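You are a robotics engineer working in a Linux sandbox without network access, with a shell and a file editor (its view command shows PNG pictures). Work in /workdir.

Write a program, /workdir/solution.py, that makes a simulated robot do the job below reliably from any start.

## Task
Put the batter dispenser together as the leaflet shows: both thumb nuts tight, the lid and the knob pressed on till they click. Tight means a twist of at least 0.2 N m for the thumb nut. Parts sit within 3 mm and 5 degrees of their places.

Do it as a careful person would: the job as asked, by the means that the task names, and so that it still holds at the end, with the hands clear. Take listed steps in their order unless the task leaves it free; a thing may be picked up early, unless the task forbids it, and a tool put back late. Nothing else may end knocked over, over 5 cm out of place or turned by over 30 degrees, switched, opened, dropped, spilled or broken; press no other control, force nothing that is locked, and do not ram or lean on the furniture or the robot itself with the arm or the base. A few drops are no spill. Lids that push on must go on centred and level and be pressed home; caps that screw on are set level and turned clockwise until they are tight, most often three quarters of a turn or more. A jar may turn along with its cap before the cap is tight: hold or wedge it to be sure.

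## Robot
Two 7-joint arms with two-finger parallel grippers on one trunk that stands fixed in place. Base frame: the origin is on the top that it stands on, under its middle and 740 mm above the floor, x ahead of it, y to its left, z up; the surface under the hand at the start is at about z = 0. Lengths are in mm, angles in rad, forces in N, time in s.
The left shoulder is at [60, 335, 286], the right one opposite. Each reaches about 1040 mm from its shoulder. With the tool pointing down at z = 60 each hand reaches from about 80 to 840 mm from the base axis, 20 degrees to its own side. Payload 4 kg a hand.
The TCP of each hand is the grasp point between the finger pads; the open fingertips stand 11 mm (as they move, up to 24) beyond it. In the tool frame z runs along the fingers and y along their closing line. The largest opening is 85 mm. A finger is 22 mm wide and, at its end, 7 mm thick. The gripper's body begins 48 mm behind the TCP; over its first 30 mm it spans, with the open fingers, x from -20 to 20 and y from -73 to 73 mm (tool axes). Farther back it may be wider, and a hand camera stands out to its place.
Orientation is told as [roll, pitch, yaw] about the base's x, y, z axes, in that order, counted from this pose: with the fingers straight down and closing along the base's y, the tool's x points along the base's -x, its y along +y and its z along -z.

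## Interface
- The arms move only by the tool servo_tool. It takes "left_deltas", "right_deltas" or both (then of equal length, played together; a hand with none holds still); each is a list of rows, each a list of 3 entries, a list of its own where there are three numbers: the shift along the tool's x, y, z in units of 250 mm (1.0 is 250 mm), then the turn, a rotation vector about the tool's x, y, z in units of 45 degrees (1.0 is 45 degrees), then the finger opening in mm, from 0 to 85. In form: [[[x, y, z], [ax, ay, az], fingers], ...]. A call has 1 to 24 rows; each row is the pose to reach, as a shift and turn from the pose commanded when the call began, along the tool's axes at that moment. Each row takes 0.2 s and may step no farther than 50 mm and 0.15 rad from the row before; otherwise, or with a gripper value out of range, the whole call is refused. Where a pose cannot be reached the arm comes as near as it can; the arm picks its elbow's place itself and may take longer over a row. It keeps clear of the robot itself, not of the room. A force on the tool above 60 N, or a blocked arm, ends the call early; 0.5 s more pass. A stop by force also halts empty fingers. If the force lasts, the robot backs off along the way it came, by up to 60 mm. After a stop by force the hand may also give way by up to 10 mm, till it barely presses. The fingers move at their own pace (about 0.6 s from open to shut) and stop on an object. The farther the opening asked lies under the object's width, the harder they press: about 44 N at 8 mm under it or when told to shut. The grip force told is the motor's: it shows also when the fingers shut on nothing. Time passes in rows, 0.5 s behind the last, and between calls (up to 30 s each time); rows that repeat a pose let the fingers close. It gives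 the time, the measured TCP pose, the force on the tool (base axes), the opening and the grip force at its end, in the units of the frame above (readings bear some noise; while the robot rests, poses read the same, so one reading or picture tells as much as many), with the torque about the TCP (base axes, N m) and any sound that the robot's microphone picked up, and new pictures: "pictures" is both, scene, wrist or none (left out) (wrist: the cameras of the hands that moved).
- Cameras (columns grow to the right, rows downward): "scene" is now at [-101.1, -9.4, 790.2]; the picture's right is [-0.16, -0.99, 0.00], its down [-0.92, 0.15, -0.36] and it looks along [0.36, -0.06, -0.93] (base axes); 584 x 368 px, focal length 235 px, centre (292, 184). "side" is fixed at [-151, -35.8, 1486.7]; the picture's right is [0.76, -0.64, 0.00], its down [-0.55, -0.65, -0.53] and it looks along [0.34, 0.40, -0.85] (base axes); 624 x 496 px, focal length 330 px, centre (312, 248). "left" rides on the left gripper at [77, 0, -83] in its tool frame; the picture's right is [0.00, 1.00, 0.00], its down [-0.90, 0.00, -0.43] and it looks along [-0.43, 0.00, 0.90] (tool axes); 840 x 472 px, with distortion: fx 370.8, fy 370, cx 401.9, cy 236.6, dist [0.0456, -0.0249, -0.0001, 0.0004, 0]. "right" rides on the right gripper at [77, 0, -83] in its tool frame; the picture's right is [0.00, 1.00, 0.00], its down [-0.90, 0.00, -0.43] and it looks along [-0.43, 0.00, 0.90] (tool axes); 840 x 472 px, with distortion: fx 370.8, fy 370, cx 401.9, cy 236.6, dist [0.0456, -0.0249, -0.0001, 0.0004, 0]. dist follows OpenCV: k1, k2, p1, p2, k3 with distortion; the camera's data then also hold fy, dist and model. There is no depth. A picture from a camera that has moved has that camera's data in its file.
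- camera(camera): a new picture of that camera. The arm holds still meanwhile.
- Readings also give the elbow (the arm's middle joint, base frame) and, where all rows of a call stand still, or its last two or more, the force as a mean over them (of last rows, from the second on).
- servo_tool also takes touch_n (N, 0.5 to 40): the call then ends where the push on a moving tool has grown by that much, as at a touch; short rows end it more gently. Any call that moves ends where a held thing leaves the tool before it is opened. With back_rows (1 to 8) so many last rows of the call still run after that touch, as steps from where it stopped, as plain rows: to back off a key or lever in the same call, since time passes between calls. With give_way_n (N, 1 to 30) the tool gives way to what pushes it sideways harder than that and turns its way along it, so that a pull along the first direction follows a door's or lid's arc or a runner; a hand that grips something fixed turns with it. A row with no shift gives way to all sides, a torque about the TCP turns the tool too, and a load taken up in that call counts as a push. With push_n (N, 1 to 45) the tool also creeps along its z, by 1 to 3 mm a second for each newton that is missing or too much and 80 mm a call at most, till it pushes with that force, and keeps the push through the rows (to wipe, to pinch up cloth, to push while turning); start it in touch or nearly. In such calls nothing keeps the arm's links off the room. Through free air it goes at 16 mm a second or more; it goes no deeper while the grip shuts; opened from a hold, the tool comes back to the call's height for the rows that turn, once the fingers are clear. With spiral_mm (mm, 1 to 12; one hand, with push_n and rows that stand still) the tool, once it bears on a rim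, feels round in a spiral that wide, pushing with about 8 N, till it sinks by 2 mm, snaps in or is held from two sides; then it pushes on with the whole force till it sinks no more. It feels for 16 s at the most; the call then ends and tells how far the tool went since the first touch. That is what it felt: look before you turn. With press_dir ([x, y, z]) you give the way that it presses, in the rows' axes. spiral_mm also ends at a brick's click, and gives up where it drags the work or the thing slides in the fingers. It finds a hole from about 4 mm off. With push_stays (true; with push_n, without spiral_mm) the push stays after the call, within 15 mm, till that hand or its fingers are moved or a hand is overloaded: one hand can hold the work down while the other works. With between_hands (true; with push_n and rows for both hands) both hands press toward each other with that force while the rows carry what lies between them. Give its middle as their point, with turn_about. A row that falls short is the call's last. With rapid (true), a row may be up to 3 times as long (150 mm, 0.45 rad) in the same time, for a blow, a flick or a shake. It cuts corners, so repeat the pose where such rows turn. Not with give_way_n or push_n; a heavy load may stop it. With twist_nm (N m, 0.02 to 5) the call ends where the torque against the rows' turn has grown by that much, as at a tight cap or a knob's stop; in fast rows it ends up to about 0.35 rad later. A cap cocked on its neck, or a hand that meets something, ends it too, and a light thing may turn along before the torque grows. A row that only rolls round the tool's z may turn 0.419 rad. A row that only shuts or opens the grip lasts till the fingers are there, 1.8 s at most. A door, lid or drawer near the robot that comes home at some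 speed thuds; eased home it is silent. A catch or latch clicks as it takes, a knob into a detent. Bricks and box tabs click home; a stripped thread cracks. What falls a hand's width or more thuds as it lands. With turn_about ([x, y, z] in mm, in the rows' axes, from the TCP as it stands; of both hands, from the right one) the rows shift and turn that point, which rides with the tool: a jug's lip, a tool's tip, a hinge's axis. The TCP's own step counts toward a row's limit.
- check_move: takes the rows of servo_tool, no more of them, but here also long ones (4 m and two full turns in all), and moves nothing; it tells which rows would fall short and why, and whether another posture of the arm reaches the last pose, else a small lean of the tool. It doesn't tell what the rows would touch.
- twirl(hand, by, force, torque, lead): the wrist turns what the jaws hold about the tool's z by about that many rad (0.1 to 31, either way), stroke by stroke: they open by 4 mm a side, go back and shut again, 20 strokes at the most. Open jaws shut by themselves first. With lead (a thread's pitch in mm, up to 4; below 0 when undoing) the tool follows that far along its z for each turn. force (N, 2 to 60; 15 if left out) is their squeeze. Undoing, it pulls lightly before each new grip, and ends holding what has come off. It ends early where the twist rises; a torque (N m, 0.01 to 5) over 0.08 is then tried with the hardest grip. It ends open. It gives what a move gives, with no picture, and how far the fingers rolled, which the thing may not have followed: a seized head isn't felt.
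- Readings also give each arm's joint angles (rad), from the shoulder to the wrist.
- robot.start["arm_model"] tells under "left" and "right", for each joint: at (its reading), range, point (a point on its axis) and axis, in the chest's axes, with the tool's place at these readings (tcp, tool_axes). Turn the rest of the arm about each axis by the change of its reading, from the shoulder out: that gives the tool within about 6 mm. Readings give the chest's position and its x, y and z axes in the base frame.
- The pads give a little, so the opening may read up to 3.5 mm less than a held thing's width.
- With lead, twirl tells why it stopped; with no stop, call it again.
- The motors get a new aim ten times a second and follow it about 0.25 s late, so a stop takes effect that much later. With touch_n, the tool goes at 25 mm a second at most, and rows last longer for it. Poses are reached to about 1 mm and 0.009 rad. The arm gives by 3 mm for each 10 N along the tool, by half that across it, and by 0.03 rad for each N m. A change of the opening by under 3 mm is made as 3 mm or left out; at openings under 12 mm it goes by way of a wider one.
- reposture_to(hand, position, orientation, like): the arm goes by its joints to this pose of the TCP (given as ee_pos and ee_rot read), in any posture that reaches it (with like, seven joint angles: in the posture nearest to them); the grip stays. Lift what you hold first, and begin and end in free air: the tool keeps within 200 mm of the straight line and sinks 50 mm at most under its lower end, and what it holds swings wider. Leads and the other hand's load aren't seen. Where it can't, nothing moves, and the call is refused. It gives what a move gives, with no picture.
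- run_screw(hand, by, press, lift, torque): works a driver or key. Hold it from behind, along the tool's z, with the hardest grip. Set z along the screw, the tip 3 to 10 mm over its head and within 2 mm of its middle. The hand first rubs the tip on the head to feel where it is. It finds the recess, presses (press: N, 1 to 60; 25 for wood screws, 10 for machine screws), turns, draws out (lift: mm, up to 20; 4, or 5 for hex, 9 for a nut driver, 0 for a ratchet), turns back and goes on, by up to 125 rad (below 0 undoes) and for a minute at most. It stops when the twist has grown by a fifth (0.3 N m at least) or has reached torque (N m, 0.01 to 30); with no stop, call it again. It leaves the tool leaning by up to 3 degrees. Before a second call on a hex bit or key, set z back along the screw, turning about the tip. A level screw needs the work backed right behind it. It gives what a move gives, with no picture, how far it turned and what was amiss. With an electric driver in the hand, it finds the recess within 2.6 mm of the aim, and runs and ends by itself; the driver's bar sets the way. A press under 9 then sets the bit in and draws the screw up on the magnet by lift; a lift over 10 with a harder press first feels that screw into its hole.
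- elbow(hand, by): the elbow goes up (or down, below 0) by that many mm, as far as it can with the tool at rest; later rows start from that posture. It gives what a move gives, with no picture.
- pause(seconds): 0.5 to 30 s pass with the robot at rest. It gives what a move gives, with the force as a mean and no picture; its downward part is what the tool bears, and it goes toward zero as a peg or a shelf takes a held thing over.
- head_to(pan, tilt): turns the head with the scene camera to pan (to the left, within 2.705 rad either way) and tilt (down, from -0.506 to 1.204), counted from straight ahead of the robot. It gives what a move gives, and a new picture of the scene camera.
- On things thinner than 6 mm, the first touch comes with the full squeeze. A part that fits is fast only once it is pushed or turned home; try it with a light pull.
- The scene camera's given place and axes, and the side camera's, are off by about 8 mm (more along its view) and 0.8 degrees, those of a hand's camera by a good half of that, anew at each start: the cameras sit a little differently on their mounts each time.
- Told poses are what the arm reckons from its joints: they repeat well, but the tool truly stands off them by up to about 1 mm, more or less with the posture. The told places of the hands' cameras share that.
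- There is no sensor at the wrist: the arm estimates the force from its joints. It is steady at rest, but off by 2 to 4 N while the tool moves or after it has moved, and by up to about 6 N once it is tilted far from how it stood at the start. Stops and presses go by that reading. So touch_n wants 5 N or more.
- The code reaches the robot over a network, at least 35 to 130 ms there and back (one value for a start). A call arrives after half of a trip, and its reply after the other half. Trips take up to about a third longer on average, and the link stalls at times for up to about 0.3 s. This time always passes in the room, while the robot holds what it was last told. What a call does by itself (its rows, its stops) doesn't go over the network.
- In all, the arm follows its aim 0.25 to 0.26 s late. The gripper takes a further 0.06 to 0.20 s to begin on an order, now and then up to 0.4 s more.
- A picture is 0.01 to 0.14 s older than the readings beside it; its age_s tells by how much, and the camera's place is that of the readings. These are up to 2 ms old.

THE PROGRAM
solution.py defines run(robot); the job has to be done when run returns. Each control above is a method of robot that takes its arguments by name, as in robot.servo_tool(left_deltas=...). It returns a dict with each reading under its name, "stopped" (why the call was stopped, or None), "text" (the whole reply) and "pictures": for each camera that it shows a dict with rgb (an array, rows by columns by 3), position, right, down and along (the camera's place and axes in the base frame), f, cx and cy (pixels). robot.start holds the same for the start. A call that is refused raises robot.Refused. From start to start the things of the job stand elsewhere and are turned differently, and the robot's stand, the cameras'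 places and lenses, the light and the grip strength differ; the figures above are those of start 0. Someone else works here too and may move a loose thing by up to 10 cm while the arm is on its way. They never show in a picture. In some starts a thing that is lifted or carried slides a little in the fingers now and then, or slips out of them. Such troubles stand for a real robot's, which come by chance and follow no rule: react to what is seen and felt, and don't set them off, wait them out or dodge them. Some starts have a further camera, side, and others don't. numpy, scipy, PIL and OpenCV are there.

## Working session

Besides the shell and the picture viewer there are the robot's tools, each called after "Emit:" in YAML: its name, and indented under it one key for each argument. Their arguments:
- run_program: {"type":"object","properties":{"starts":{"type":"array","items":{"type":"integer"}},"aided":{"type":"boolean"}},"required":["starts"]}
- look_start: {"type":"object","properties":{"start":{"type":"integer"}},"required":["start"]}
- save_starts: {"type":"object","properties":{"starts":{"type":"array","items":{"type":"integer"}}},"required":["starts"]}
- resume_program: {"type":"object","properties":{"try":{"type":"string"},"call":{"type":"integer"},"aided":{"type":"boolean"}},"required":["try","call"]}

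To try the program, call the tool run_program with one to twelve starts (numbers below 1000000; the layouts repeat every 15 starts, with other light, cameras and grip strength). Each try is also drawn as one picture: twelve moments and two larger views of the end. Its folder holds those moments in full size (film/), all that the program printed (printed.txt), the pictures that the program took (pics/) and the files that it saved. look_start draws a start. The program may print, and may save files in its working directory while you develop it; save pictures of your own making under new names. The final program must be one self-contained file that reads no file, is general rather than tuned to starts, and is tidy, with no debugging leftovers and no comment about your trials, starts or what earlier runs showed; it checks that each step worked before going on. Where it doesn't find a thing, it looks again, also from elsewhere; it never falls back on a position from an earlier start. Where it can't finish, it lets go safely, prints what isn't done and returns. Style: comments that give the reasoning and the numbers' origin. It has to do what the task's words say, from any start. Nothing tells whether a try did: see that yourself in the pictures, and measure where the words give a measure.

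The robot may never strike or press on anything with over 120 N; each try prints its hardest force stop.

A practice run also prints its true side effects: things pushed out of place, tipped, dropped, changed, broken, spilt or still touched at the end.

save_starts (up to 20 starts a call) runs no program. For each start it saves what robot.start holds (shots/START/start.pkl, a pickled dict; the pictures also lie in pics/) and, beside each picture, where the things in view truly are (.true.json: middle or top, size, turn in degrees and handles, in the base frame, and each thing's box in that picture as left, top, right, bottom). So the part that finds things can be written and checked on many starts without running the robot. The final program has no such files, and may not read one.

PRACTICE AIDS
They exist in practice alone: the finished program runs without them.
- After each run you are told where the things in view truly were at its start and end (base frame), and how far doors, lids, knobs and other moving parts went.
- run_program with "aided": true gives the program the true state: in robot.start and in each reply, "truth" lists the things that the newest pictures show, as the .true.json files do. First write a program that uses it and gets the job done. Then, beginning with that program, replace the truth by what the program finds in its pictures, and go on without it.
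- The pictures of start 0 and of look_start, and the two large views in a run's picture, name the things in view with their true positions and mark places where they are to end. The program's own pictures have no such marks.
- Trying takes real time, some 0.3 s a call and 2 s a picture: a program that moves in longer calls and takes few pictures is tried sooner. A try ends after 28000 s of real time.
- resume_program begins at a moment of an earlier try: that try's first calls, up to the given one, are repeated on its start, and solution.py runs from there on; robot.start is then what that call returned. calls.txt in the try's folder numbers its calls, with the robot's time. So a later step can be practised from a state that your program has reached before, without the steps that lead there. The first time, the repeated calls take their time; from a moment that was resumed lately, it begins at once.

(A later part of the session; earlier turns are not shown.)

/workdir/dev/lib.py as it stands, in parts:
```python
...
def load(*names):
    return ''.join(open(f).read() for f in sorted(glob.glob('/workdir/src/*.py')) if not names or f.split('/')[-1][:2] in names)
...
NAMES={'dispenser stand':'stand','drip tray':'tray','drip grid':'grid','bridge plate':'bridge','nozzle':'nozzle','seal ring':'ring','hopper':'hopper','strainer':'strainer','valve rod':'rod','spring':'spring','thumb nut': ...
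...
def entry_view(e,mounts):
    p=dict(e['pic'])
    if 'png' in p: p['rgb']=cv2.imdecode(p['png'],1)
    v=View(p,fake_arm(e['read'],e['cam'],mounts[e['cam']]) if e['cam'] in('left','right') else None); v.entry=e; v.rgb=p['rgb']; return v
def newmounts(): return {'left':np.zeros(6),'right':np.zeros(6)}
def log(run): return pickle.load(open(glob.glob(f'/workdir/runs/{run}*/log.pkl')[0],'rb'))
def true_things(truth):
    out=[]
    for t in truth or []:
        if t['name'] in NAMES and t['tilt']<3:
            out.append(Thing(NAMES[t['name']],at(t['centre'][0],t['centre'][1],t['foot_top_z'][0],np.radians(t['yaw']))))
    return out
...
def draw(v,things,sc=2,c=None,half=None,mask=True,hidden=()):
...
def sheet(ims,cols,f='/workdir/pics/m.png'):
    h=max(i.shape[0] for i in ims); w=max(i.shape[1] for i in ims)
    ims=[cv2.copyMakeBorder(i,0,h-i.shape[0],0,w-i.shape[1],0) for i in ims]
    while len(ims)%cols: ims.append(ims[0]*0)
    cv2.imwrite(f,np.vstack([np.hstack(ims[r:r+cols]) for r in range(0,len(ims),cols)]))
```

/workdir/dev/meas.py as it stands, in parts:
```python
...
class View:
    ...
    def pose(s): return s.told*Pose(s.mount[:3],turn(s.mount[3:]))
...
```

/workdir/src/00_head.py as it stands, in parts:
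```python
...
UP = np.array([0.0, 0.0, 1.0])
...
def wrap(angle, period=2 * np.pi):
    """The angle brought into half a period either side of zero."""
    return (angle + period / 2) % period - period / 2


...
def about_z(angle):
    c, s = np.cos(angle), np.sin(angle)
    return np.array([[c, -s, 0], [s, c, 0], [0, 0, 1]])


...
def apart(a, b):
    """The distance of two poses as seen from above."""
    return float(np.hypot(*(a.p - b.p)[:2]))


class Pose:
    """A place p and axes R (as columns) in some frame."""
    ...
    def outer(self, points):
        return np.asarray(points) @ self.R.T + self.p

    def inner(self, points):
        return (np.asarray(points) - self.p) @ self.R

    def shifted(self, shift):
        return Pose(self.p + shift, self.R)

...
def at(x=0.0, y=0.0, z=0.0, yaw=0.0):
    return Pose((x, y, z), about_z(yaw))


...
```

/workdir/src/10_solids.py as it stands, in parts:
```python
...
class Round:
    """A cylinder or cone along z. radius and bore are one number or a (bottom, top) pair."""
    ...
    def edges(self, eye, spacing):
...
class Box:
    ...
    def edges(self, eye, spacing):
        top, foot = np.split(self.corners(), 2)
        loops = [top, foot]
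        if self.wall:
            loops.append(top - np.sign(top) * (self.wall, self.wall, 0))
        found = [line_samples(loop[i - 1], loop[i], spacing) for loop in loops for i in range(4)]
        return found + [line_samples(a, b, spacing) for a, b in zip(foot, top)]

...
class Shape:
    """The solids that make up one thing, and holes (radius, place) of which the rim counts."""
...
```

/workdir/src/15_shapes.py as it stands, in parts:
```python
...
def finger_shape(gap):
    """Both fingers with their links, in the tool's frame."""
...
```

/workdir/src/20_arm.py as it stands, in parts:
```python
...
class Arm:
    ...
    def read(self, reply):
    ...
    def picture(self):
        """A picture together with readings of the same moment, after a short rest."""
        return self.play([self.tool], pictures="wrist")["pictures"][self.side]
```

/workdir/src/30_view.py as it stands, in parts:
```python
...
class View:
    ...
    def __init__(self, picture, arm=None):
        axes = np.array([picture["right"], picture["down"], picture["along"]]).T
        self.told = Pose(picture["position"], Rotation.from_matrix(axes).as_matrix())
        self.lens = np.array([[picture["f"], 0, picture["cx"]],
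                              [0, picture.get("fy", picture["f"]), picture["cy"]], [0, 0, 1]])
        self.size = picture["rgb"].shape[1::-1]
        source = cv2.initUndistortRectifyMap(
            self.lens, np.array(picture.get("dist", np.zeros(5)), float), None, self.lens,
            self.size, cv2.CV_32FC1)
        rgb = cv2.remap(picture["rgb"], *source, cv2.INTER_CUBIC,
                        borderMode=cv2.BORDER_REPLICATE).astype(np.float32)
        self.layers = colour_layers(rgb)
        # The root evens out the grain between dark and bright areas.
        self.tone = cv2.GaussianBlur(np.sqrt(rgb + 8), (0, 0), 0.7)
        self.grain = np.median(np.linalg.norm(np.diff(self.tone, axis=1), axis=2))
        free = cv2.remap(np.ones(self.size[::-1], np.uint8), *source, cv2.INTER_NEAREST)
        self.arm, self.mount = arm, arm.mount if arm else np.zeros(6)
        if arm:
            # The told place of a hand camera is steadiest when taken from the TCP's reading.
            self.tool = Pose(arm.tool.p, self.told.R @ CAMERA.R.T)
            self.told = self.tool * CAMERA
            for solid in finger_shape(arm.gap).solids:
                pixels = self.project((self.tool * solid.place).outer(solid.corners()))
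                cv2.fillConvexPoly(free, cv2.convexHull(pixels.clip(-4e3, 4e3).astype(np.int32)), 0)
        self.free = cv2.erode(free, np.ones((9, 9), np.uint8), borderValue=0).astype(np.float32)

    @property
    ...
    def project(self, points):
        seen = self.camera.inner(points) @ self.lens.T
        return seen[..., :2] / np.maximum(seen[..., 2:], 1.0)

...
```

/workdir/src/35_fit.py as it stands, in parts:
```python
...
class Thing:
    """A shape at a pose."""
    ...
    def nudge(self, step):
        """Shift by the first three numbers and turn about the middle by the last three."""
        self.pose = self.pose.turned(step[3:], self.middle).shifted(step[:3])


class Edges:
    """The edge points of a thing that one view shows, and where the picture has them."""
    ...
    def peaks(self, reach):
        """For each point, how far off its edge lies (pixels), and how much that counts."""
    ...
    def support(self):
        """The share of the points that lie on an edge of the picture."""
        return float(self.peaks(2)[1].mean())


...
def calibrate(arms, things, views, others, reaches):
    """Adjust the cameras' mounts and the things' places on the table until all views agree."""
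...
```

```bash
cd /workdir; cat > src/40_find.py <<'EOF'


# ---------------------------------------------------------------- finding things on the table

COLOURS = {
    "stand": "grey", "tray": "black", "grid": "white", "bridge": "grey", "nut": "black",
    "nozzle": "teal", "ring": "red", "hopper": "grey", "strainer": "white", "rod": "grey",
    "spring": "grey", "lid": "teal", "knob": "black", "block": "wood", "leaflet": "grey"}
OBLONG = ("stand", "tray", "grid", "bridge", "block", "rest", "leaflet")
CELL = 2.0  # mm, of the maps of the table


def is_round(name, pose):
    """Whether turning the thing about the vertical leaves it looking the same."""
    return name not in OBLONG and abs(pose.R[2, 2]) > 0.98


def from_above(views, colour, corner, size, cell, height):
    """A map of a colour at this height, as the mean of the views that show each cell."""
    total, count = np.zeros((2, size[1], size[0]), np.float32)
    for view in views:
        camera = view.camera
        plane = np.c_[(cell, 0, 0), (0, cell, 0), np.r_[corner, height] - camera.p]
        seen, value = (cv2.warpPerspective(image, view.lens @ camera.R.T @ plane, size,
                                           flags=cv2.INTER_LINEAR | cv2.WARP_INVERSE_MAP)
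                       for image in (view.unhidden, view.layers[colour]))
        total, count = total + seen * value, count + seen
    return total / np.maximum(count, 0.5)


def candidates(name, rest, views, area, count):
    """The poses in area (a polygon) where the thing's outline best covers its own colour."""
    shape = SHAPES[name]
    cell = max(CELL, shape.radius / 30)
    corner = area.min(0) - shape.radius
    size = tuple(((area.max(0) + shape.radius - corner) / cell).astype(int).tolist())
    # From above, the outline is that of the widest section.
    corners = rest.outer(shape.corners)
    middle = rest.outer(shape.middle) * (1, 1, 0)
    wide = np.hypot(*(corners - middle)[:, :2].T)
    colour = from_above(views, COLOURS[name], corner, size, cell,
                        corners[wide > 0.97 * wide.max(), 2].max())
    half = int(wide.max() / cell) + 7
    yaws = [0.0] if is_round(name, rest) else np.arange(0, np.pi, 0.07 if name == "rod" else 0.13)
    merits = []
    for yaw in yaws:
        body = np.zeros((2 * half + 1,) * 2, np.float32)
        for solid in shape.solids:
            outline = ((rest * solid.place).outer(solid.corners()) - middle) @ about_z(yaw).T
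            outline = np.rint(outline[:, :2] / cell + half).astype(np.int32)
            cv2.fillConvexPoly(body, cv2.convexHull(outline), 1)
        halo = cv2.dilate(body, None, iterations=5) - cv2.dilate(body, None)
        merits.append(cv2.filter2D(colour, -1, body / body.sum() - halo / halo.sum()))
    allowed = cv2.fillConvexPoly(np.zeros_like(colour), ((area - corner) / cell).astype(np.int32), 1)
    best, found = np.max(merits, 0) * allowed, []
    while len(found) < count and best.max() > 0.15:
        row, column = np.unravel_index(best.argmax(), best.shape)
        yaw = yaws[np.argmax([merit[row, column] for merit in merits])]
        found.append((float(best.max()), at(*corner + cell * np.array([column, row]), yaw=yaw), middle))
        cv2.circle(best, (int(column), int(row)), int(max(15, wide.max() / 2) / cell), 0, -1)
    return found


def judge(thing, views, others, reach):
    """Fit the thing in the views that show it best, each by itself; return the mean support."""
    sightings = sorted((Edges(view, thing, others) for view in views),
                       key=lambda e: -e.share ** 2 / e.pixel)
    spin = 0 if is_round(thing.name, thing.pose) else 0.1
    copies, supports = [], []
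    for e in sightings[:3]:
        if e.share > 0.3:
            copies.append(Thing(thing.name, thing.pose))
            supports.append(fit(copies[-1], [e.view], others, (reach, reach, 0, 0, 0, spin)))
    if not copies:
        return 0.0
    yaw = np.mean([wrap(copy.pose.yaw - thing.pose.yaw) for copy in copies])
    shift = np.mean([copy.middle for copy in copies], 0) - thing.middle
    thing.nudge(np.r_[shift, UP * yaw])
    scatter = np.mean([np.linalg.norm(copy.middle - thing.middle) for copy in copies])
    return float(np.mean(supports))
EOF
python - <<'EOF'
s=open('/workdir/src/30_view.py').read()
s=s.replace('''            for solid in finger_shape(arm.gap).solids:
                pixels = self.project((self.tool * solid.place).outer(solid.corners()))
                cv2.fillConvexPoly(free, cv2.convexHull(pixels.clip(-4e3, 4e3).astype(np.int32)), 0)
        self.free = cv2.erode(free, np.ones((9, 9), np.uint8), borderValue=0).astype(np.float32)
''','''            self.blank(free, finger_shape(arm.gap), self.tool)
        # Till the mount is known, the fingers may show 20 pixels from where they are expected.
        margin = 4 if self.mount.any() or not arm else 20
        self.free = cv2.erode(free, None, iterations=margin).astype(np.float32)
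        self.free[:4] = self.free[-4:] = self.free[:, :4] = self.free[:, -4:] = 0
        self.unhidden = self.free.copy()
        self.blank(self.unhidden, TRUNK, Pose())

    def blank(self, mask, shape, pose):
        """Clear the mask where the shape stands in the picture."""
        for solid in shape.solids:
            corners = (pose * solid.place).outer(solid.corners())
            # Lines between the corners stand in for those that lie behind the camera.
            points = np.linspace(corners, np.roll(corners, len(corners) // 2, 0), 12).reshape(-1, 3)
            pixels = self.project(points[self.camera.inner(points)[:, 2] > 10])
            if len(pixels) > 2:
                cv2.fillConvexPoly(mask, cv2.convexHull(pixels.astype(np.int32)), 0)
''')
open('/workdir/src/30_view.py','w').write(s)
EOF
cat > /tmp/a.py <<'EOF'
exec(open('/workdir/dev/lib.py').read())
for run in('010_start0','010_start10'):
    L=log(run); M=newmounts()
    T={}
    for e in L:
        for t in true_things(e['truth']): T[(t.name,round(t.pose.p[0]))]=t
    T=list(T.values()); tr=Thing('trunk',Pose(),TRUNK)
    V=[entry_view(e,M) for e in L if e['cam']!='scene']
    V=[v for v in V if sum(Edges(v,t,[]).share>0.7 for t in T)>=3]
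    sc=entry_view(L[-1],M)
    corner=np.array([-400,-1000.]); m=from_above([sc],'table',corner,(150,200),10,0)
    n,lab,st,_=cv2.connectedComponentsWithStats(cv2.morphologyEx((m>0.5).astype(np.uint8),cv2.MORPH_OPEN,np.ones((3,3))))
    big=np.isin(lab,[i for i in range(1,n) if st[i,4]>150])
    area=cv2.convexHull(cv2.findNonZero(big.astype(np.uint8)))[:,0]*10+corner
    print(run,len(V),area.tolist())
    known=[tr]
    for name in ['leaflet','stand','bridge','block','hopper','lid','strainer','tray','grid','nozzle','ring','knob','nut','spring','rod']:
        t0=time.time(); out=[]
        rest=at(z=14) if name=='bridge' else Pose()
        for merit,p,mid in candidates(name,rest,V,area,5):
            for flip in ((0,np.pi) if name in('leaflet','block') else (0,)):
                t=Thing(name,p*at(yaw=flip)*rest.shifted(-mid)); p0=t.pose
                s=judge(t,V,known,30 if name=='leaflet' else 7)
                d,o=min(((apart(t.pose,o.pose),o) for o in T if o.name!='rest'),key=lambda x:x[0]+3*(x[1].name!=name))
                ok=o.name==name and d<8 and (name not in OBLONG or abs(wrap(t.pose.yaw-o.pose.yaw,2*np.pi if name in('leaflet','block') else np.pi))<0.1)
                out.append('%s m%.2f s%.2f %s'%('*' if ok else ' ',merit,s,'(%.1f,%.1f)'%(apart(p0,o.pose),d) if ok else o.name if d<60 else '-'))
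        print('%-8s %.1fs'%(name,time.time()-t0),' |'.join(out))
        if name=='leaflet':
            lf=[o for o in T if o.name==name][0]; known.append(lf)
            for v in V: v.blank(v.unhidden,lf.shape,lf.pose)
EOF
time python /tmp/a.py
```

```text
010_start0 8 [[990.0, 470.0], [800.0, 660.0], [580.0, 870.0], [520.0, 920.0], [500.0, 920.0], [380.0, 800.0], [-20.0, 390.0], [-150.0, 250.0], [-150.0, 230.0], [-110.0, -250.0], [-70.0, -290.0], [-10.0, -340.0], [170.0, -390.0], [190.0, -390.0], [280.0, -300.0], [590.0, 20.0], [850.0, 290.0], [990.0, 440.0]]
leaflet  1.4s   m0.49 s0.24 - |  m0.49 s0.24 - |  m0.48 s0.23 - |  m0.48 s0.22 - |* m0.46 s0.73 (16.0,1.6) |  m0.46 s0.39 leaflet |  m0.39 s0.27 - |  m0.39 s0.29 - |  m0.36 s0.27 - |  m0.36 s0.20 -
stand    1.7s * m0.92 s0.58 (5.9,3.9) |  m0.50 s0.21 stand |  m0.47 s0.16 bridge |  m0.44 s0.18 - |  m0.42 s0.17 nut
bridge   0.6s * m0.88 s0.72 (1.7,2.7) |  m0.57 s0.37 bridge |  m0.57 s0.38 stand |  m0.56 s0.42 stand |  m0.55 s0.35 tray
block    1.0s * m0.72 s0.72 (7.0,3.5) |  m0.72 s0.73 block |  m0.46 s0.39 rod |  m0.46 s0.37 rod |  m0.43 s0.43 block |  m0.43 s0.44 block |  m0.26 s0.27 rod |  m0.26 s0.26 rod |  m0.24 s0.33 - |  m0.24 s0.37 -
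hopper   0.5s * m0.95 s0.72 (5.1,5.5) |  m0.57 s0.15 tray |  m0.55 s0.05 - |  m0.48 s0.06 - |  m0.44 s0.13 -
lid      0.5s * m0.95 s0.71 (4.1,2.5) |  m0.39 s0.15 lid |  m0.39 s0.21 lid |  m0.39 s0.23 nozzle |  m0.38 s0.16 lid
strainer 0.3s * m0.89 s0.73 (2.8,3.7) |  m0.52 s0.19 bridge |  m0.52 s0.18 - |  m0.48 s0.38 grid |  m0.48 s0.39 grid
tray     0.7s * m0.86 s0.55 (4.9,5.8) |  m0.50 s0.45 tray |  m0.50 s0.27 tray |  m0.40 s0.25 - |  m0.33 s0.27 -
grid     0.8s * m0.82 s0.69 (4.2,2.5) |  m0.68 s0.28 bridge |  m0.63 s0.27 bridge |  m0.55 s0.42 grid |  m0.51 s0.28 strainer
nozzle   0.5s * m0.73 s0.55 (4.3,2.9) |* m0.46 s0.41 (11.4,7.0) |  m0.45 s0.27 nozzle |  m0.42 s0.33 nozzle |* m0.36 s0.41 (10.5,5.0)
ring     0.1s * m0.60 s0.91 (3.9,3.1) |* m0.19 s0.52 (10.7,1.8)
knob     0.2s * m0.79 s0.78 (2.8,3.5) |  m0.56 s0.35 tray |  m0.55 s0.28 tray |  m0.54 s0.40 bridge |  m0.52 s0.33 tray
nut      0.2s   m0.74 s0.37 knob |* m0.70 s0.69 (2.6,3.1) |* m0.69 s0.68 (2.9,2.1) |  m0.58 s0.34 tray |  m0.57 s0.40 bridge
spring   0.1s   m0.70 s0.34 knob |* m0.61 s0.49 (6.7,3.9) |  m0.61 s0.22 - |  m0.59 s0.22 - |  m0.58 s0.19 -
rod      0.2s   m0.96 s0.34 knob |  m0.67 s0.44 - |  m0.64 s0.35 - |* m0.64 s0.67 (5.1,3.1) |  m0.58 s0.14 -
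010_start10 9 [[650.0, 390.0], [-40.0, 390.0], [-50.0, -440.0], [-50.0, -620.0], [-40.0, -760.0], [-30.0, -770.0], [80.0, -810.0], [110.0, -820.0], [450.0, -910.0], [650.0, -910.0]]
leaflet  1.7s * m0.52 s0.48 (10.5,6.4) |  m0.52 s0.29 leaflet |  m0.40 s0.26 - |  m0.40 s0.21 - |  m0.38 s0.59 - |  m0.38 s0.28 - |  m0.36 s0.22 - |  m0.36 s0.22 - |  m0.36 s0.25 - |  m0.36 s0.17 -
stand    1.5s * m0.91 s0.59 (2.8,1.2) |  m0.51 s0.24 stand |  m0.50 s0.22 stand |  m0.47 s0.13 bridge |  m0.43 s0.01 -
bridge   0.5s * m0.87 s0.74 (2.5,1.2) |  m0.61 s0.34 stand |  m0.56 s0.32 bridge |  m0.55 s0.38 bridge |  m0.55 s0.23 -
block    0.8s * m0.75 s0.67 (1.0,1.1) |  m0.75 s0.65 block |  m0.56 s0.39 rod |  m0.56 s0.38 rod |  m0.46 s0.41 block |  m0.46 s0.42 block |  m0.37 s0.22 rod |  m0.37 s0.22 rod |  m0.27 s0.30 - |  m0.27 s0.34 -
hopper   0.4s * m0.94 s0.63 (2.8,4.2) |  m0.63 s0.06 - |  m0.54 s0.08 - |  m0.53 s0.07 - |  m0.51 s0.04 -
lid      0.3s * m0.87 s0.72 (0.9,2.6) |  m0.48 s0.30 lid |  m0.44 s0.29 lid |  m0.32 s0.16 nozzle |  m0.29 s0.16 lid
strainer 0.4s * m0.92 s0.77 (3.2,3.4) |  m0.51 s0.21 - |  m0.51 s0.17 - |  m0.48 s0.35 grid |  m0.47 s0.18 bridge
tray     0.7s * m0.90 s0.59 (2.8,1.5) |  m0.57 s0.31 tray |  m0.55 s0.29 tray |  m0.34 s0.07 - |  m0.33 s0.01 -
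grid     0.9s * m0.76 s0.71 (0.8,1.7) |  m0.60 s0.32 bridge |  m0.59 s0.22 bridge |  m0.54 s0.48 grid |  m0.52 s0.40 grid
nozzle   0.4s * m0.83 s0.56 (0.7,2.6) |  m0.55 s0.16 lid |  m0.48 s0.22 lid |* m0.46 s0.32 (14.7,7.4) |  m0.43 s0.30 nozzle
ring     0.1s * m0.62 s0.91 (3.7,4.8) |* m0.17 s0.77 (13.4,2.9)
knob     0.3s   m0.75 s0.49 nut |* m0.74 s0.80 (1.4,2.0) |  m0.61 s0.42 bridge |  m0.59 s0.52 nut |  m0.57 s0.16 -
nut      0.2s * m0.85 s0.76 (3.0,2.7) |* m0.85 s0.80 (1.5,3.9) |  m0.79 s0.36 knob |  m0.56 s0.33 bridge |  m0.54 s0.22 -
spring   0.1s   m0.73 s0.36 - |  m0.72 s0.19 - |  m0.68 s0.34 knob |  m0.66 s0.41 nut |  m0.62 s0.16 -
rod      0.2s   m0.78 s0.30 nut |  m0.74 s0.21 - |  m0.73 s0.20 - |  m0.67 s0.05 - |  m0.66 s0.30 -
real	0m20.626s
user	0m32.821s
sys	0m0.542s
```

```bash
cd /workdir; cat > /tmp/l.py <<'EOF'
exec(open('/workdir/dev/lib.py').read())
import json
for n in range(15):
    T={}
    for f in glob.glob(f'/workdir/shots/{n}/pics/*.true.json'):
        d=json.load(open(f)); d=d if isinstance(d,list) else d['things']
        for t in d:
            if t['name'] in NAMES: T[(NAMES[t['name']],t['centre'][0])]=t
    s=''
    for (name,_),t in T.items():
        c=np.array(t['centre'][:2]); dl=np.hypot(*(c-(60,330))); dr=np.hypot(*(c-(60,-330)))
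        if name=='stand': s='stand L%d R%d '%(dl,dr)+s
        elif name not in('leaflet','block','rest') and (min(dl,dr)>680 or dl<270 or dl>680): s+=' %s L%d R%d;'%(name,dl,dr)
    print(n,s)
EOF
python /tmp/l.py
cat >> dev/lib.py <<'EOF'
def refine(views,poses,make,x0,others=lambda v:[],reaches=(3,3,2,2,2,2),prior=0.3):
    x=np.array(x0,float)
    for w in reaches:
        A=np.eye(len(x))*prior; b=prior*(np.array(x0)-x)
        for v,po in zip(views,poses):
            t=Thing('x',po,make(x)); e=Edges(v,t,others(v))
            if e.share<0.2: continue
            eye=po.inner(v.camera.p); sp=max(4*e.pixel,t.shape.radius/40); P=t.shape.edges(eye,sp)[0]
            idx=np.array([np.abs(P-q).sum(1).argmin() for q in e.points]); miss,wt=e.peaks(w); J=[]
            for k in range(len(x)):
                for eps in(1e-4,-1e-4):
                    y=x.copy(); y[k]+=eps; Q=make(y).edges(eye,sp)[0]
                    if len(Q)==len(P): break
                J.append((((Q-P)[idx]@po.R.T)*e.by_thing[:,:3]).sum(1)/eps if len(Q)==len(P) else 0*miss)
            J=np.array(J).T; A+=J.T*wt@J; b+=J.T@(wt*miss)
        x+=np.linalg.solve(A,b)
    return x
EOF
cat > /tmp/a.py <<'EOF'
exec(open('/workdir/dev/lib.py').read())
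for r in('005','007','008','009'):
    L=log(r); print(r,[(i,e['cam'][0],e['tag']) for i,e in enumerate(L)])
EOF
python /tmp/a.py
```

```text
0 stand L359 R568  nozzle L172 R655; hopper L238 R443;
1 stand L404 R612  ring L731 R1066; hopper L139 R596; nut L759 R1001;
2 stand L407 R570  knob L768 R1011;
3 stand L410 R553  ring L725 R1072; nut L722 R943; lid L236 R425;
4 stand L348 R584  ring L712 R958; hopper L219 R464;
5 stand L367 R584  hopper L183 R519; nut L699 R940;
6 stand L315 R564  hopper L183 R489;
7 stand L440 R618  lid L188 R497; knob L790 R1047;
8 stand L349 R624  nozzle L119 R545; hopper L149 R644;
9 stand L354 R604  grid L772 R1036; hopper L266 R447; knob L712 R1082;
10 stand L643 R330  tray L702 R497; nozzle L825 R433; hopper L831 R286; strainer L956 R449; rod L884 R520; spring L1089 R537; lid L942 R322;
11 stand L362 R604  ring L698 R955; lid L163 R640;
12 stand L437 R569  tray L200 R654; ring L698 R955; lid L190 R498;
13 stand L372 R632  hopper L159 R553; knob L781 R1049;
14 stand L362 R604  hopper L251 R443; knob L735 R1008;
005 [(0, 'l', 'stand'), (1, 'l', 'stand'), (2, 'l', 'stand'), (3, 'l', 'stand'), (4, 'l', 'tray'), (5, 'l', 'tray'), (6, 'l', 'tray'), (7, 'l', 'tray'), (8, 'l', 'grid'), (9, 'l', 'grid'), (10, 'l', 'grid'), (11, 'l', 'grid'), (12, 'l', 'bridge'), (13, 'l', 'bridge'), (14, 'l', 'bridge'), (15, 'l', 'nut'), (16, 'l', 'nut'), (17, 'l', 'nut'), (18, 'l', 'nut'), (19, 'l', 'ring'), (20, 'l', 'ring'), (21, 'l', 'ring'), (22, 'l', 'ring'), (23, 'l', 'knob'), (24, 'l', 'knob'), (25, 'l', 'knob'), (26, 'l', 'knob'), (27, 'l', 'rod'), (28, 'l', 'rod'), (29, 'l', 'rod'), (30, 'l', 'rod'), (31, 'l', 'strainer'), (32, 'l', 'strainer'), (33, 'l', 'strainer'), (34, 'l', 'strainer'), (35, 'l', 'spring'), (36, 'l', 'spring'), (37, 'l', 'spring'), (38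, 'l', 'spring'), (39, 'l', 'lid'), (40, 'l', 'lid'), (41, 'l', 'lid'), (42, 'l', 'hopper'), (43, 'l', 'hopper'), (44, 'l', 'hopper')]
007 [(0, 'l', 'held'), (1, 'l', 'over thumb nut'), (2, 'l', 'nut'), (3, 'r', 'nozzle'), (4, 'r', 'nozzle'), (5, 'r', 'nozzle'), (6, 'r', 'nozzle'), (7, 'r', 'held'), (8, 'r', 'over nozzle'), (9, 'r', 'after nozzle'), (10, 'l', 'held'), (11, 'l', 'held'), (12, 'l', 'over seal ring'), (13, 'l', 'after seal ring')]
008 [(0, 'l', 'x'), (1, 'l', 'held'), (2, 'l', 'over seal ring'), (3, 'l', 'after seal ring'), (4, 'l', 'held'), (5, 'l', 'over hopper'), (6, 'l', 'after hopper'), (7, 'l', 'held'), (8, 'l', 'over strainer'), (9, 'l', 'after strainer'), (10, 'l', 'held'), (11, 'l', 'over valve rod'), (12, 'l', 'after valve rod'), (13, 'l', 'held'), (14, 'l', 'over spring'), (15, 'l', 'after spring'), (16, 'l', 'held'), (17, 'l', 'over hopper lid'), (18, 'l', 'lid'), (19, 'l', 'held'), (20, 'l', 'over lift knob'), (21, 'l', 'knob'), (22, 'l', 'end'), (23, 'l', 'end')]
009 [(0, 'l', 'x'), (1, 'l', 'held'), (2, 'l', 'over strainer'), (3, 'l', 'spiral'), (4, 'l', 'spiral'), (5, 'l', 'spiral'), (6, 'l', 'after strainer'), (7, 'l', 'held'), (8, 'l', 'over valve rod'), (9, 'l', 'spiral'), (10, 'l', 'spiral'), (11, 'l', 'spiral'), (12, 'l', 'after valve rod'), (13, 'l', 'held'), (14, 'l', 'over spring'), (15, 'l', 'spiral'), (16, 'l', 'after spring'), (17, 'l', 'held'), (18, 'l', 'over hopper lid'), (19, 'l', 'x'), (20, 'l', 'lid'), (21, 'l', 'held'), (22, 'l', 'over lift knob'), (23, 'l', 'knob'), (24, 'l', 'end'), (25, 'l', 'end')]
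```

```bash
cd /workdir; cat > /tmp/b.py <<'EOF'
exec(open('/workdir/dev/lib.py').read())
L=log('005'); M=newmounts(); M['left'][:]=[2.8,-1.8,1.9,-0.004,0,-0.005]; M['right'][:]=[-4.05,5.29,2.54,0.003,0,0]
T={}
for e in log('010_start0'):
    for t in true_things(e['truth']): T[(t.name,round(t.pose.p[0]))]=t
T=list(T.values()); tr=Thing('trunk',Pose(),TRUNK); p0=[t.pose for t in T]
V=[entry_view(e,M) for e in L]
arm=V[0].arm
for v in V: v.arm=arm
use=[t for t in T if t.name not in('leaflet','rest')]
calibrate([arm],use,V,T+[tr],(6,4,3,3,2,2))
print(M['left']*[1,1,1,57,57,57])
for t,p in zip(T,p0): print(t.name,t.pose.p-p.p,end=';')
pickle.dump((M,[(t.name,t.pose.p,t.pose.R) for t in T]),open('/tmp/cal005.pkl','wb'))
ims=[]
for i,name in((0,'stand'),(2,'stand'),(5,'tray'),(9,'grid'),(28,'rod'),(29,'rod'),(36,'spring'),(40,'lid'),(43,'hopper'),(24,'knob'),(16,'nut'),(32,'strainer')):
    t=min([t for t in T if t.name==name],key=lambda t:np.linalg.norm(V[i].project(t.middle)-(400,200)))
    sc=470/ (2.2*t.shape.radius*370/np.linalg.norm(t.middle-V[i].camera.p))
    ims.append(draw(V[i],[t],sc,t.middle,235,mask=False))
sheet(ims,4)
EOF
time python /tmp/b.py
```

```text
[ 2.48 -1.92  2.08 -0.28  0.05 -0.3 ]
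stand [ 0.27 -0.15  0.  ];tray [0.4 0.6 0. ];grid [-0.29  0.45  0.  ];bridge [0.44 0.59 0.  ];nozzle [ 0.11 -0.4   0.  ];ring [ 0.52 -0.23  0.  ];hopper [ 0.49 -0.26  0.  ];strainer [ 0.81 -0.05  0.  ];rod [-0.21  0.34  0.  ];nut [0.25 0.39 0.  ];nut [ 0.52 -0.24  0.  ];lid [-0.19 -0.09  0.  ];knob [0.06 0.79 0.  ];leaflet [0. 0. 0.];rest [0. 0. 0.];spring [ 0.37 -0.14  0.  ];block [0.26 0.47 0.  ];
real	0m10.202s
user	0m10.612s
sys	0m1.021s
```

View /workdir/pics/m.png

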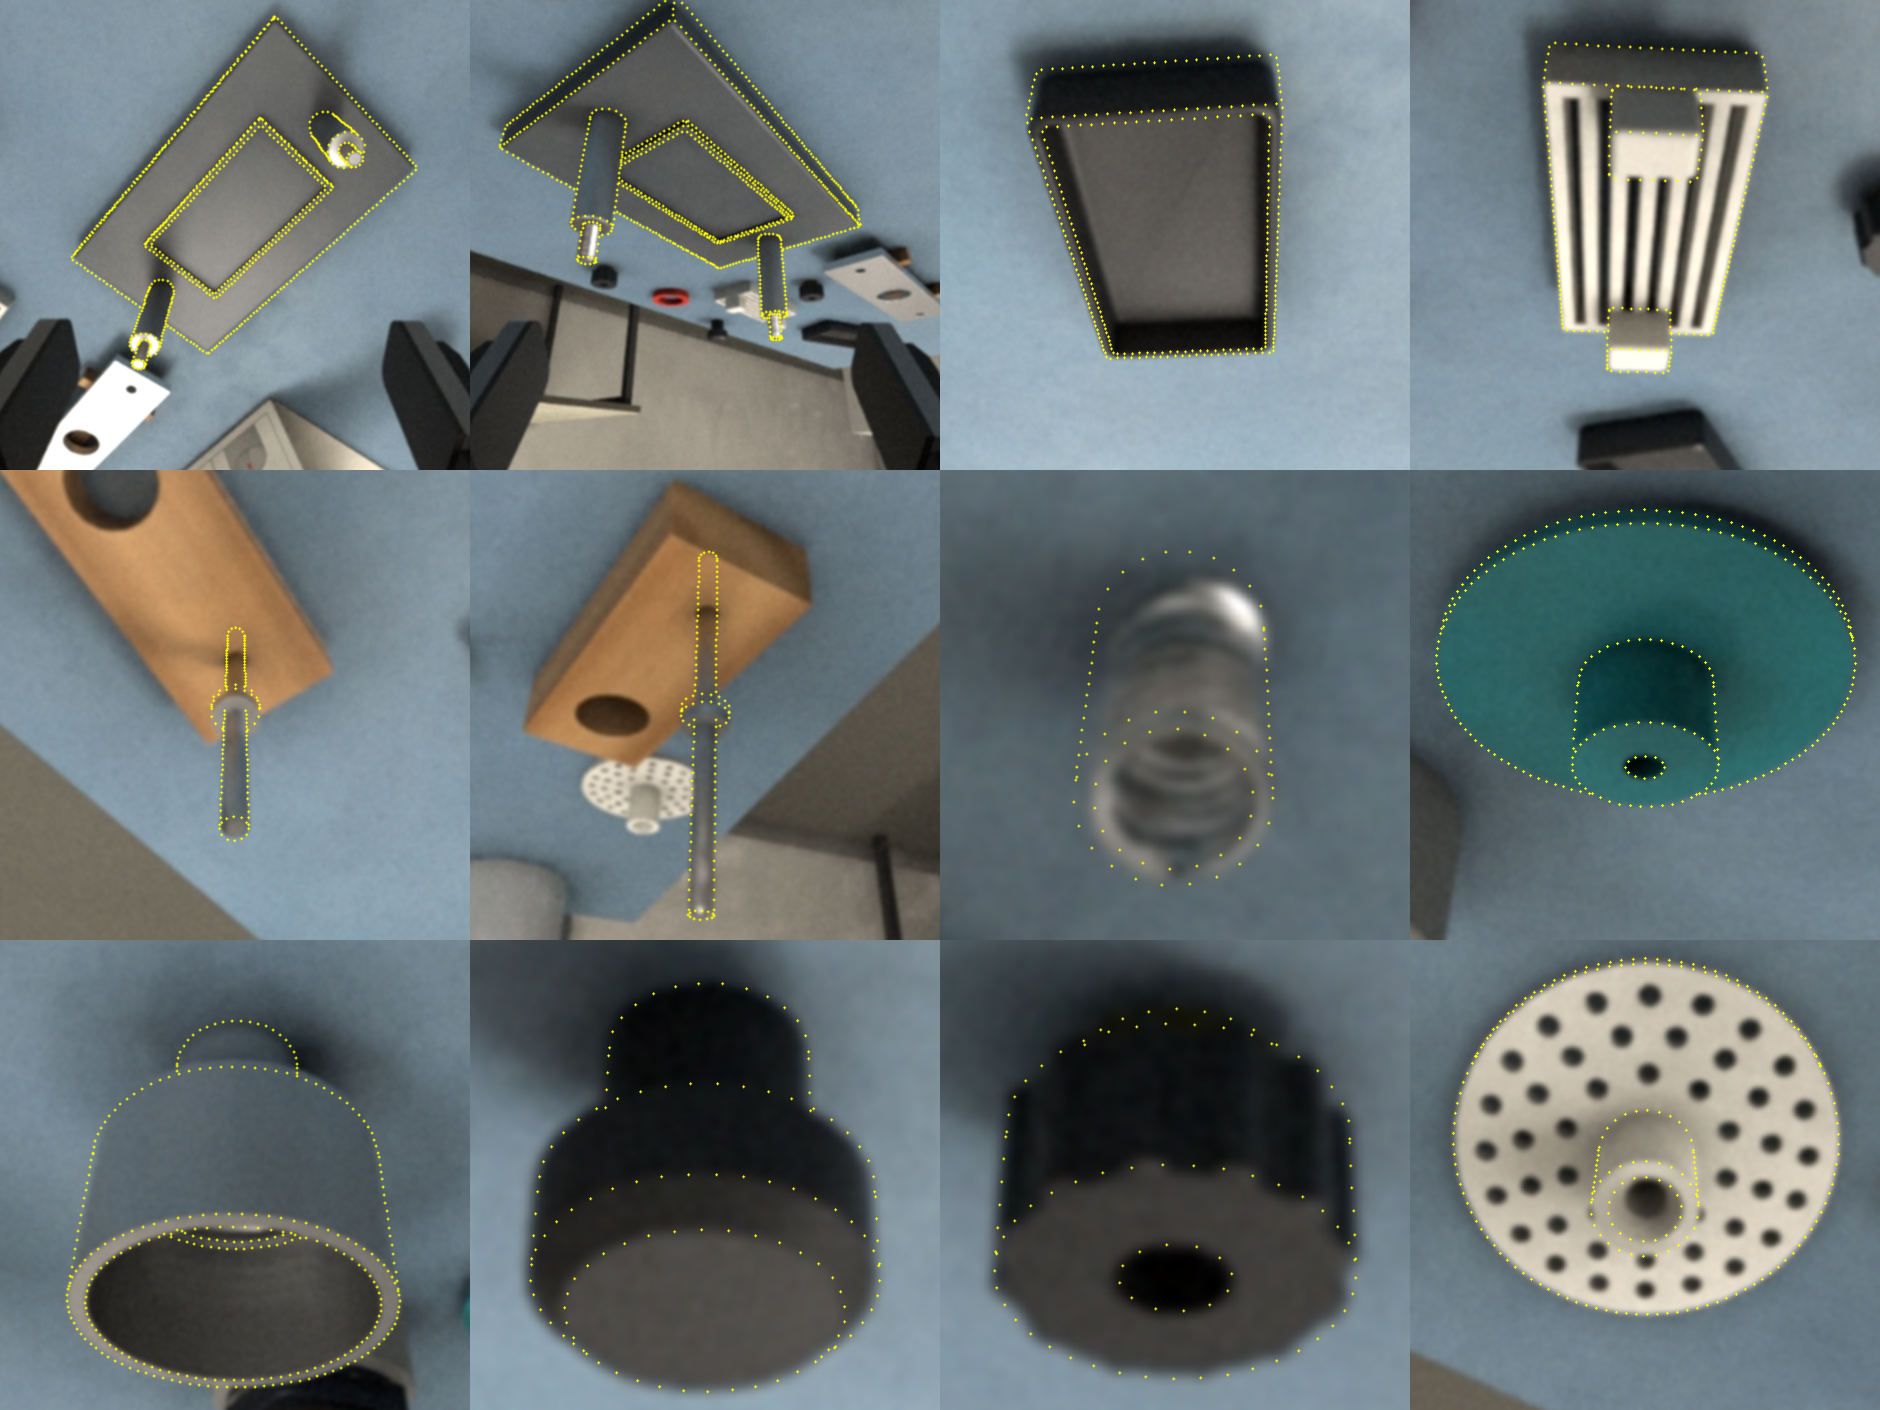

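```bash
cd /workdir; cat > /tmp/c.py <<'EOF'
exec(open('/workdir/dev/lib.py').read())
L=log('005'); M,T=pickle.load(open('/tmp/cal005.pkl','rb')); T=[Thing(n,Pose(p,R)) for n,p,R in T]
V=[entry_view(e,M) for e in L]
def go(name,make,x0,idx=None,**k):
    t=[t for t in T if t.name==name][0]; vs=[v for v in V if v.entry['tag']==name] if idx is None else [V[i] for i in idx]
    x=refine(vs,[t.pose]*len(vs),make,x0,others=lambda v:[o for o in T if o is not t],**k); print(name,x); return vs,t,make(x)
ims=[]
vs,t,sh=go('stand',lambda x:Shape(Box(x[0],x[1],x[2],x[3]),Box(x[4],x[5],x[3],x[6],wall=x[7]),*[Round(r,a,b,place=at(s*x[8])) for s in(-1,1) for r,a,b in((x[9],x[3],x[10]),(x[11],x[10],x[12]))]),[210,130,0,14,118,66,19,3,82,9,78,3.8,95],idx=[0,1,2,3,15,16,17,18,12,13],reaches=(4,4,3,3,2,2,2))
t=Thing('x',t.pose,sh)
for v,c in((vs[0],(82,0,60)),(vs[1],(-60,30,16)),(vs[2],(82,0,80)),(vs[2],(70,-40,16))): ims.append(draw(v,[t],4,t.pose.outer(c),235,mask=False))
vs,t,sh=go('rod',lambda x:Shape(Round(x[0],0,x[1]),Round(x[2],x[3],x[4])),[3.55,144,8,74,77]); t=Thing('x',t.pose,sh)
ims.append(draw(vs[1],[t],7,t.pose.outer((0,0,76)),235,mask=False));ims.append(draw(vs[2],[t],7,t.pose.outer((0,0,76)),235,mask=False))
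vs,t,sh=go('spring',lambda x:Shape(Round(x[0],x[3],x[1],bore=x[2])),[7,32,5.5,1]); t=Thing('x',t.pose,sh)
ims.append(draw(vs[0],[t],7,t.middle,235,mask=False));ims.append(draw(vs[2],[t],7,t.middle,235,mask=False))
go('tray',lambda x:Shape(Box(x[0],x[1],x[4],x[2],wall=x[3]),Box(106,54,0.5,4)),[109.5,57.5,17.8,2.8,0])
go('grid',lambda x:Shape(Box(x[0],x[1],0,x[2]),*[Box(x[3],x[4],x[2],x[5],place=at(s*x[6])) for s in(-1,1)]),[100,48,13.8,13.7,18.8,28,43])
L=log('007'); W=[entry_view(e,M) for e in L[3:7]]
t=[t for t in T if t.name=='nozzle'][0]
for v in W: v.arm=W[0].arm
calibrate([W[0].arm],[o for o in T if o.name in('nozzle','hopper')],W,T,(6,4,3,3,2,2)); print(M['right']*[1,1,1,57,57,57],t.pose.p)
mk=lambda x:Shape(Round((x[0],x[1]),0,x[2]),Round(x[1],x[2],x[3]),Round(x[4],x[3],x[5]),Round(x[6],x[5],x[7]),Round((x[6],x[8]),x[7],x[9]),holes=[(x[10],at(z=x[9]))])
x=refine(W,[t.pose]*4,mk,[8,15,14,26,24,36,14,56,12.5,60,8],reaches=(5,4,3,3,2,2)); print('nozzle',x); t=Thing('x',t.pose,mk(x))
for v in W: ims.append(draw(v,[t],4,t.middle,235,mask=False))
sheet(ims,4)
EOF
time python /tmp/c.py
```

```text
stand [208.7  127.12  -0.26  15.68 117.72  65.    18.11   1.9   82.15   8.8   77.64   3.18  94.53]
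rod [  3.48 142.55   7.9   77.17  77.29]
spring [ 6.56 31.06  5.69  2.19]
tray [108.84  56.82  17.97   2.08   2.04]
grid [99.88 47.79 14.06 13.42 18.4  27.57 43.11]
[-4.33  3.02 -0.26 -0.25 -0.14 -0.41] [229.9  303.44   0.  ]
nozzle [ 5.96 13.23 13.18 26.81 24.19 36.68 13.79 53.67 12.38 61.16  9.41]
real	0m9.578s
user	0m8.950s
sys	0m1.109s
```

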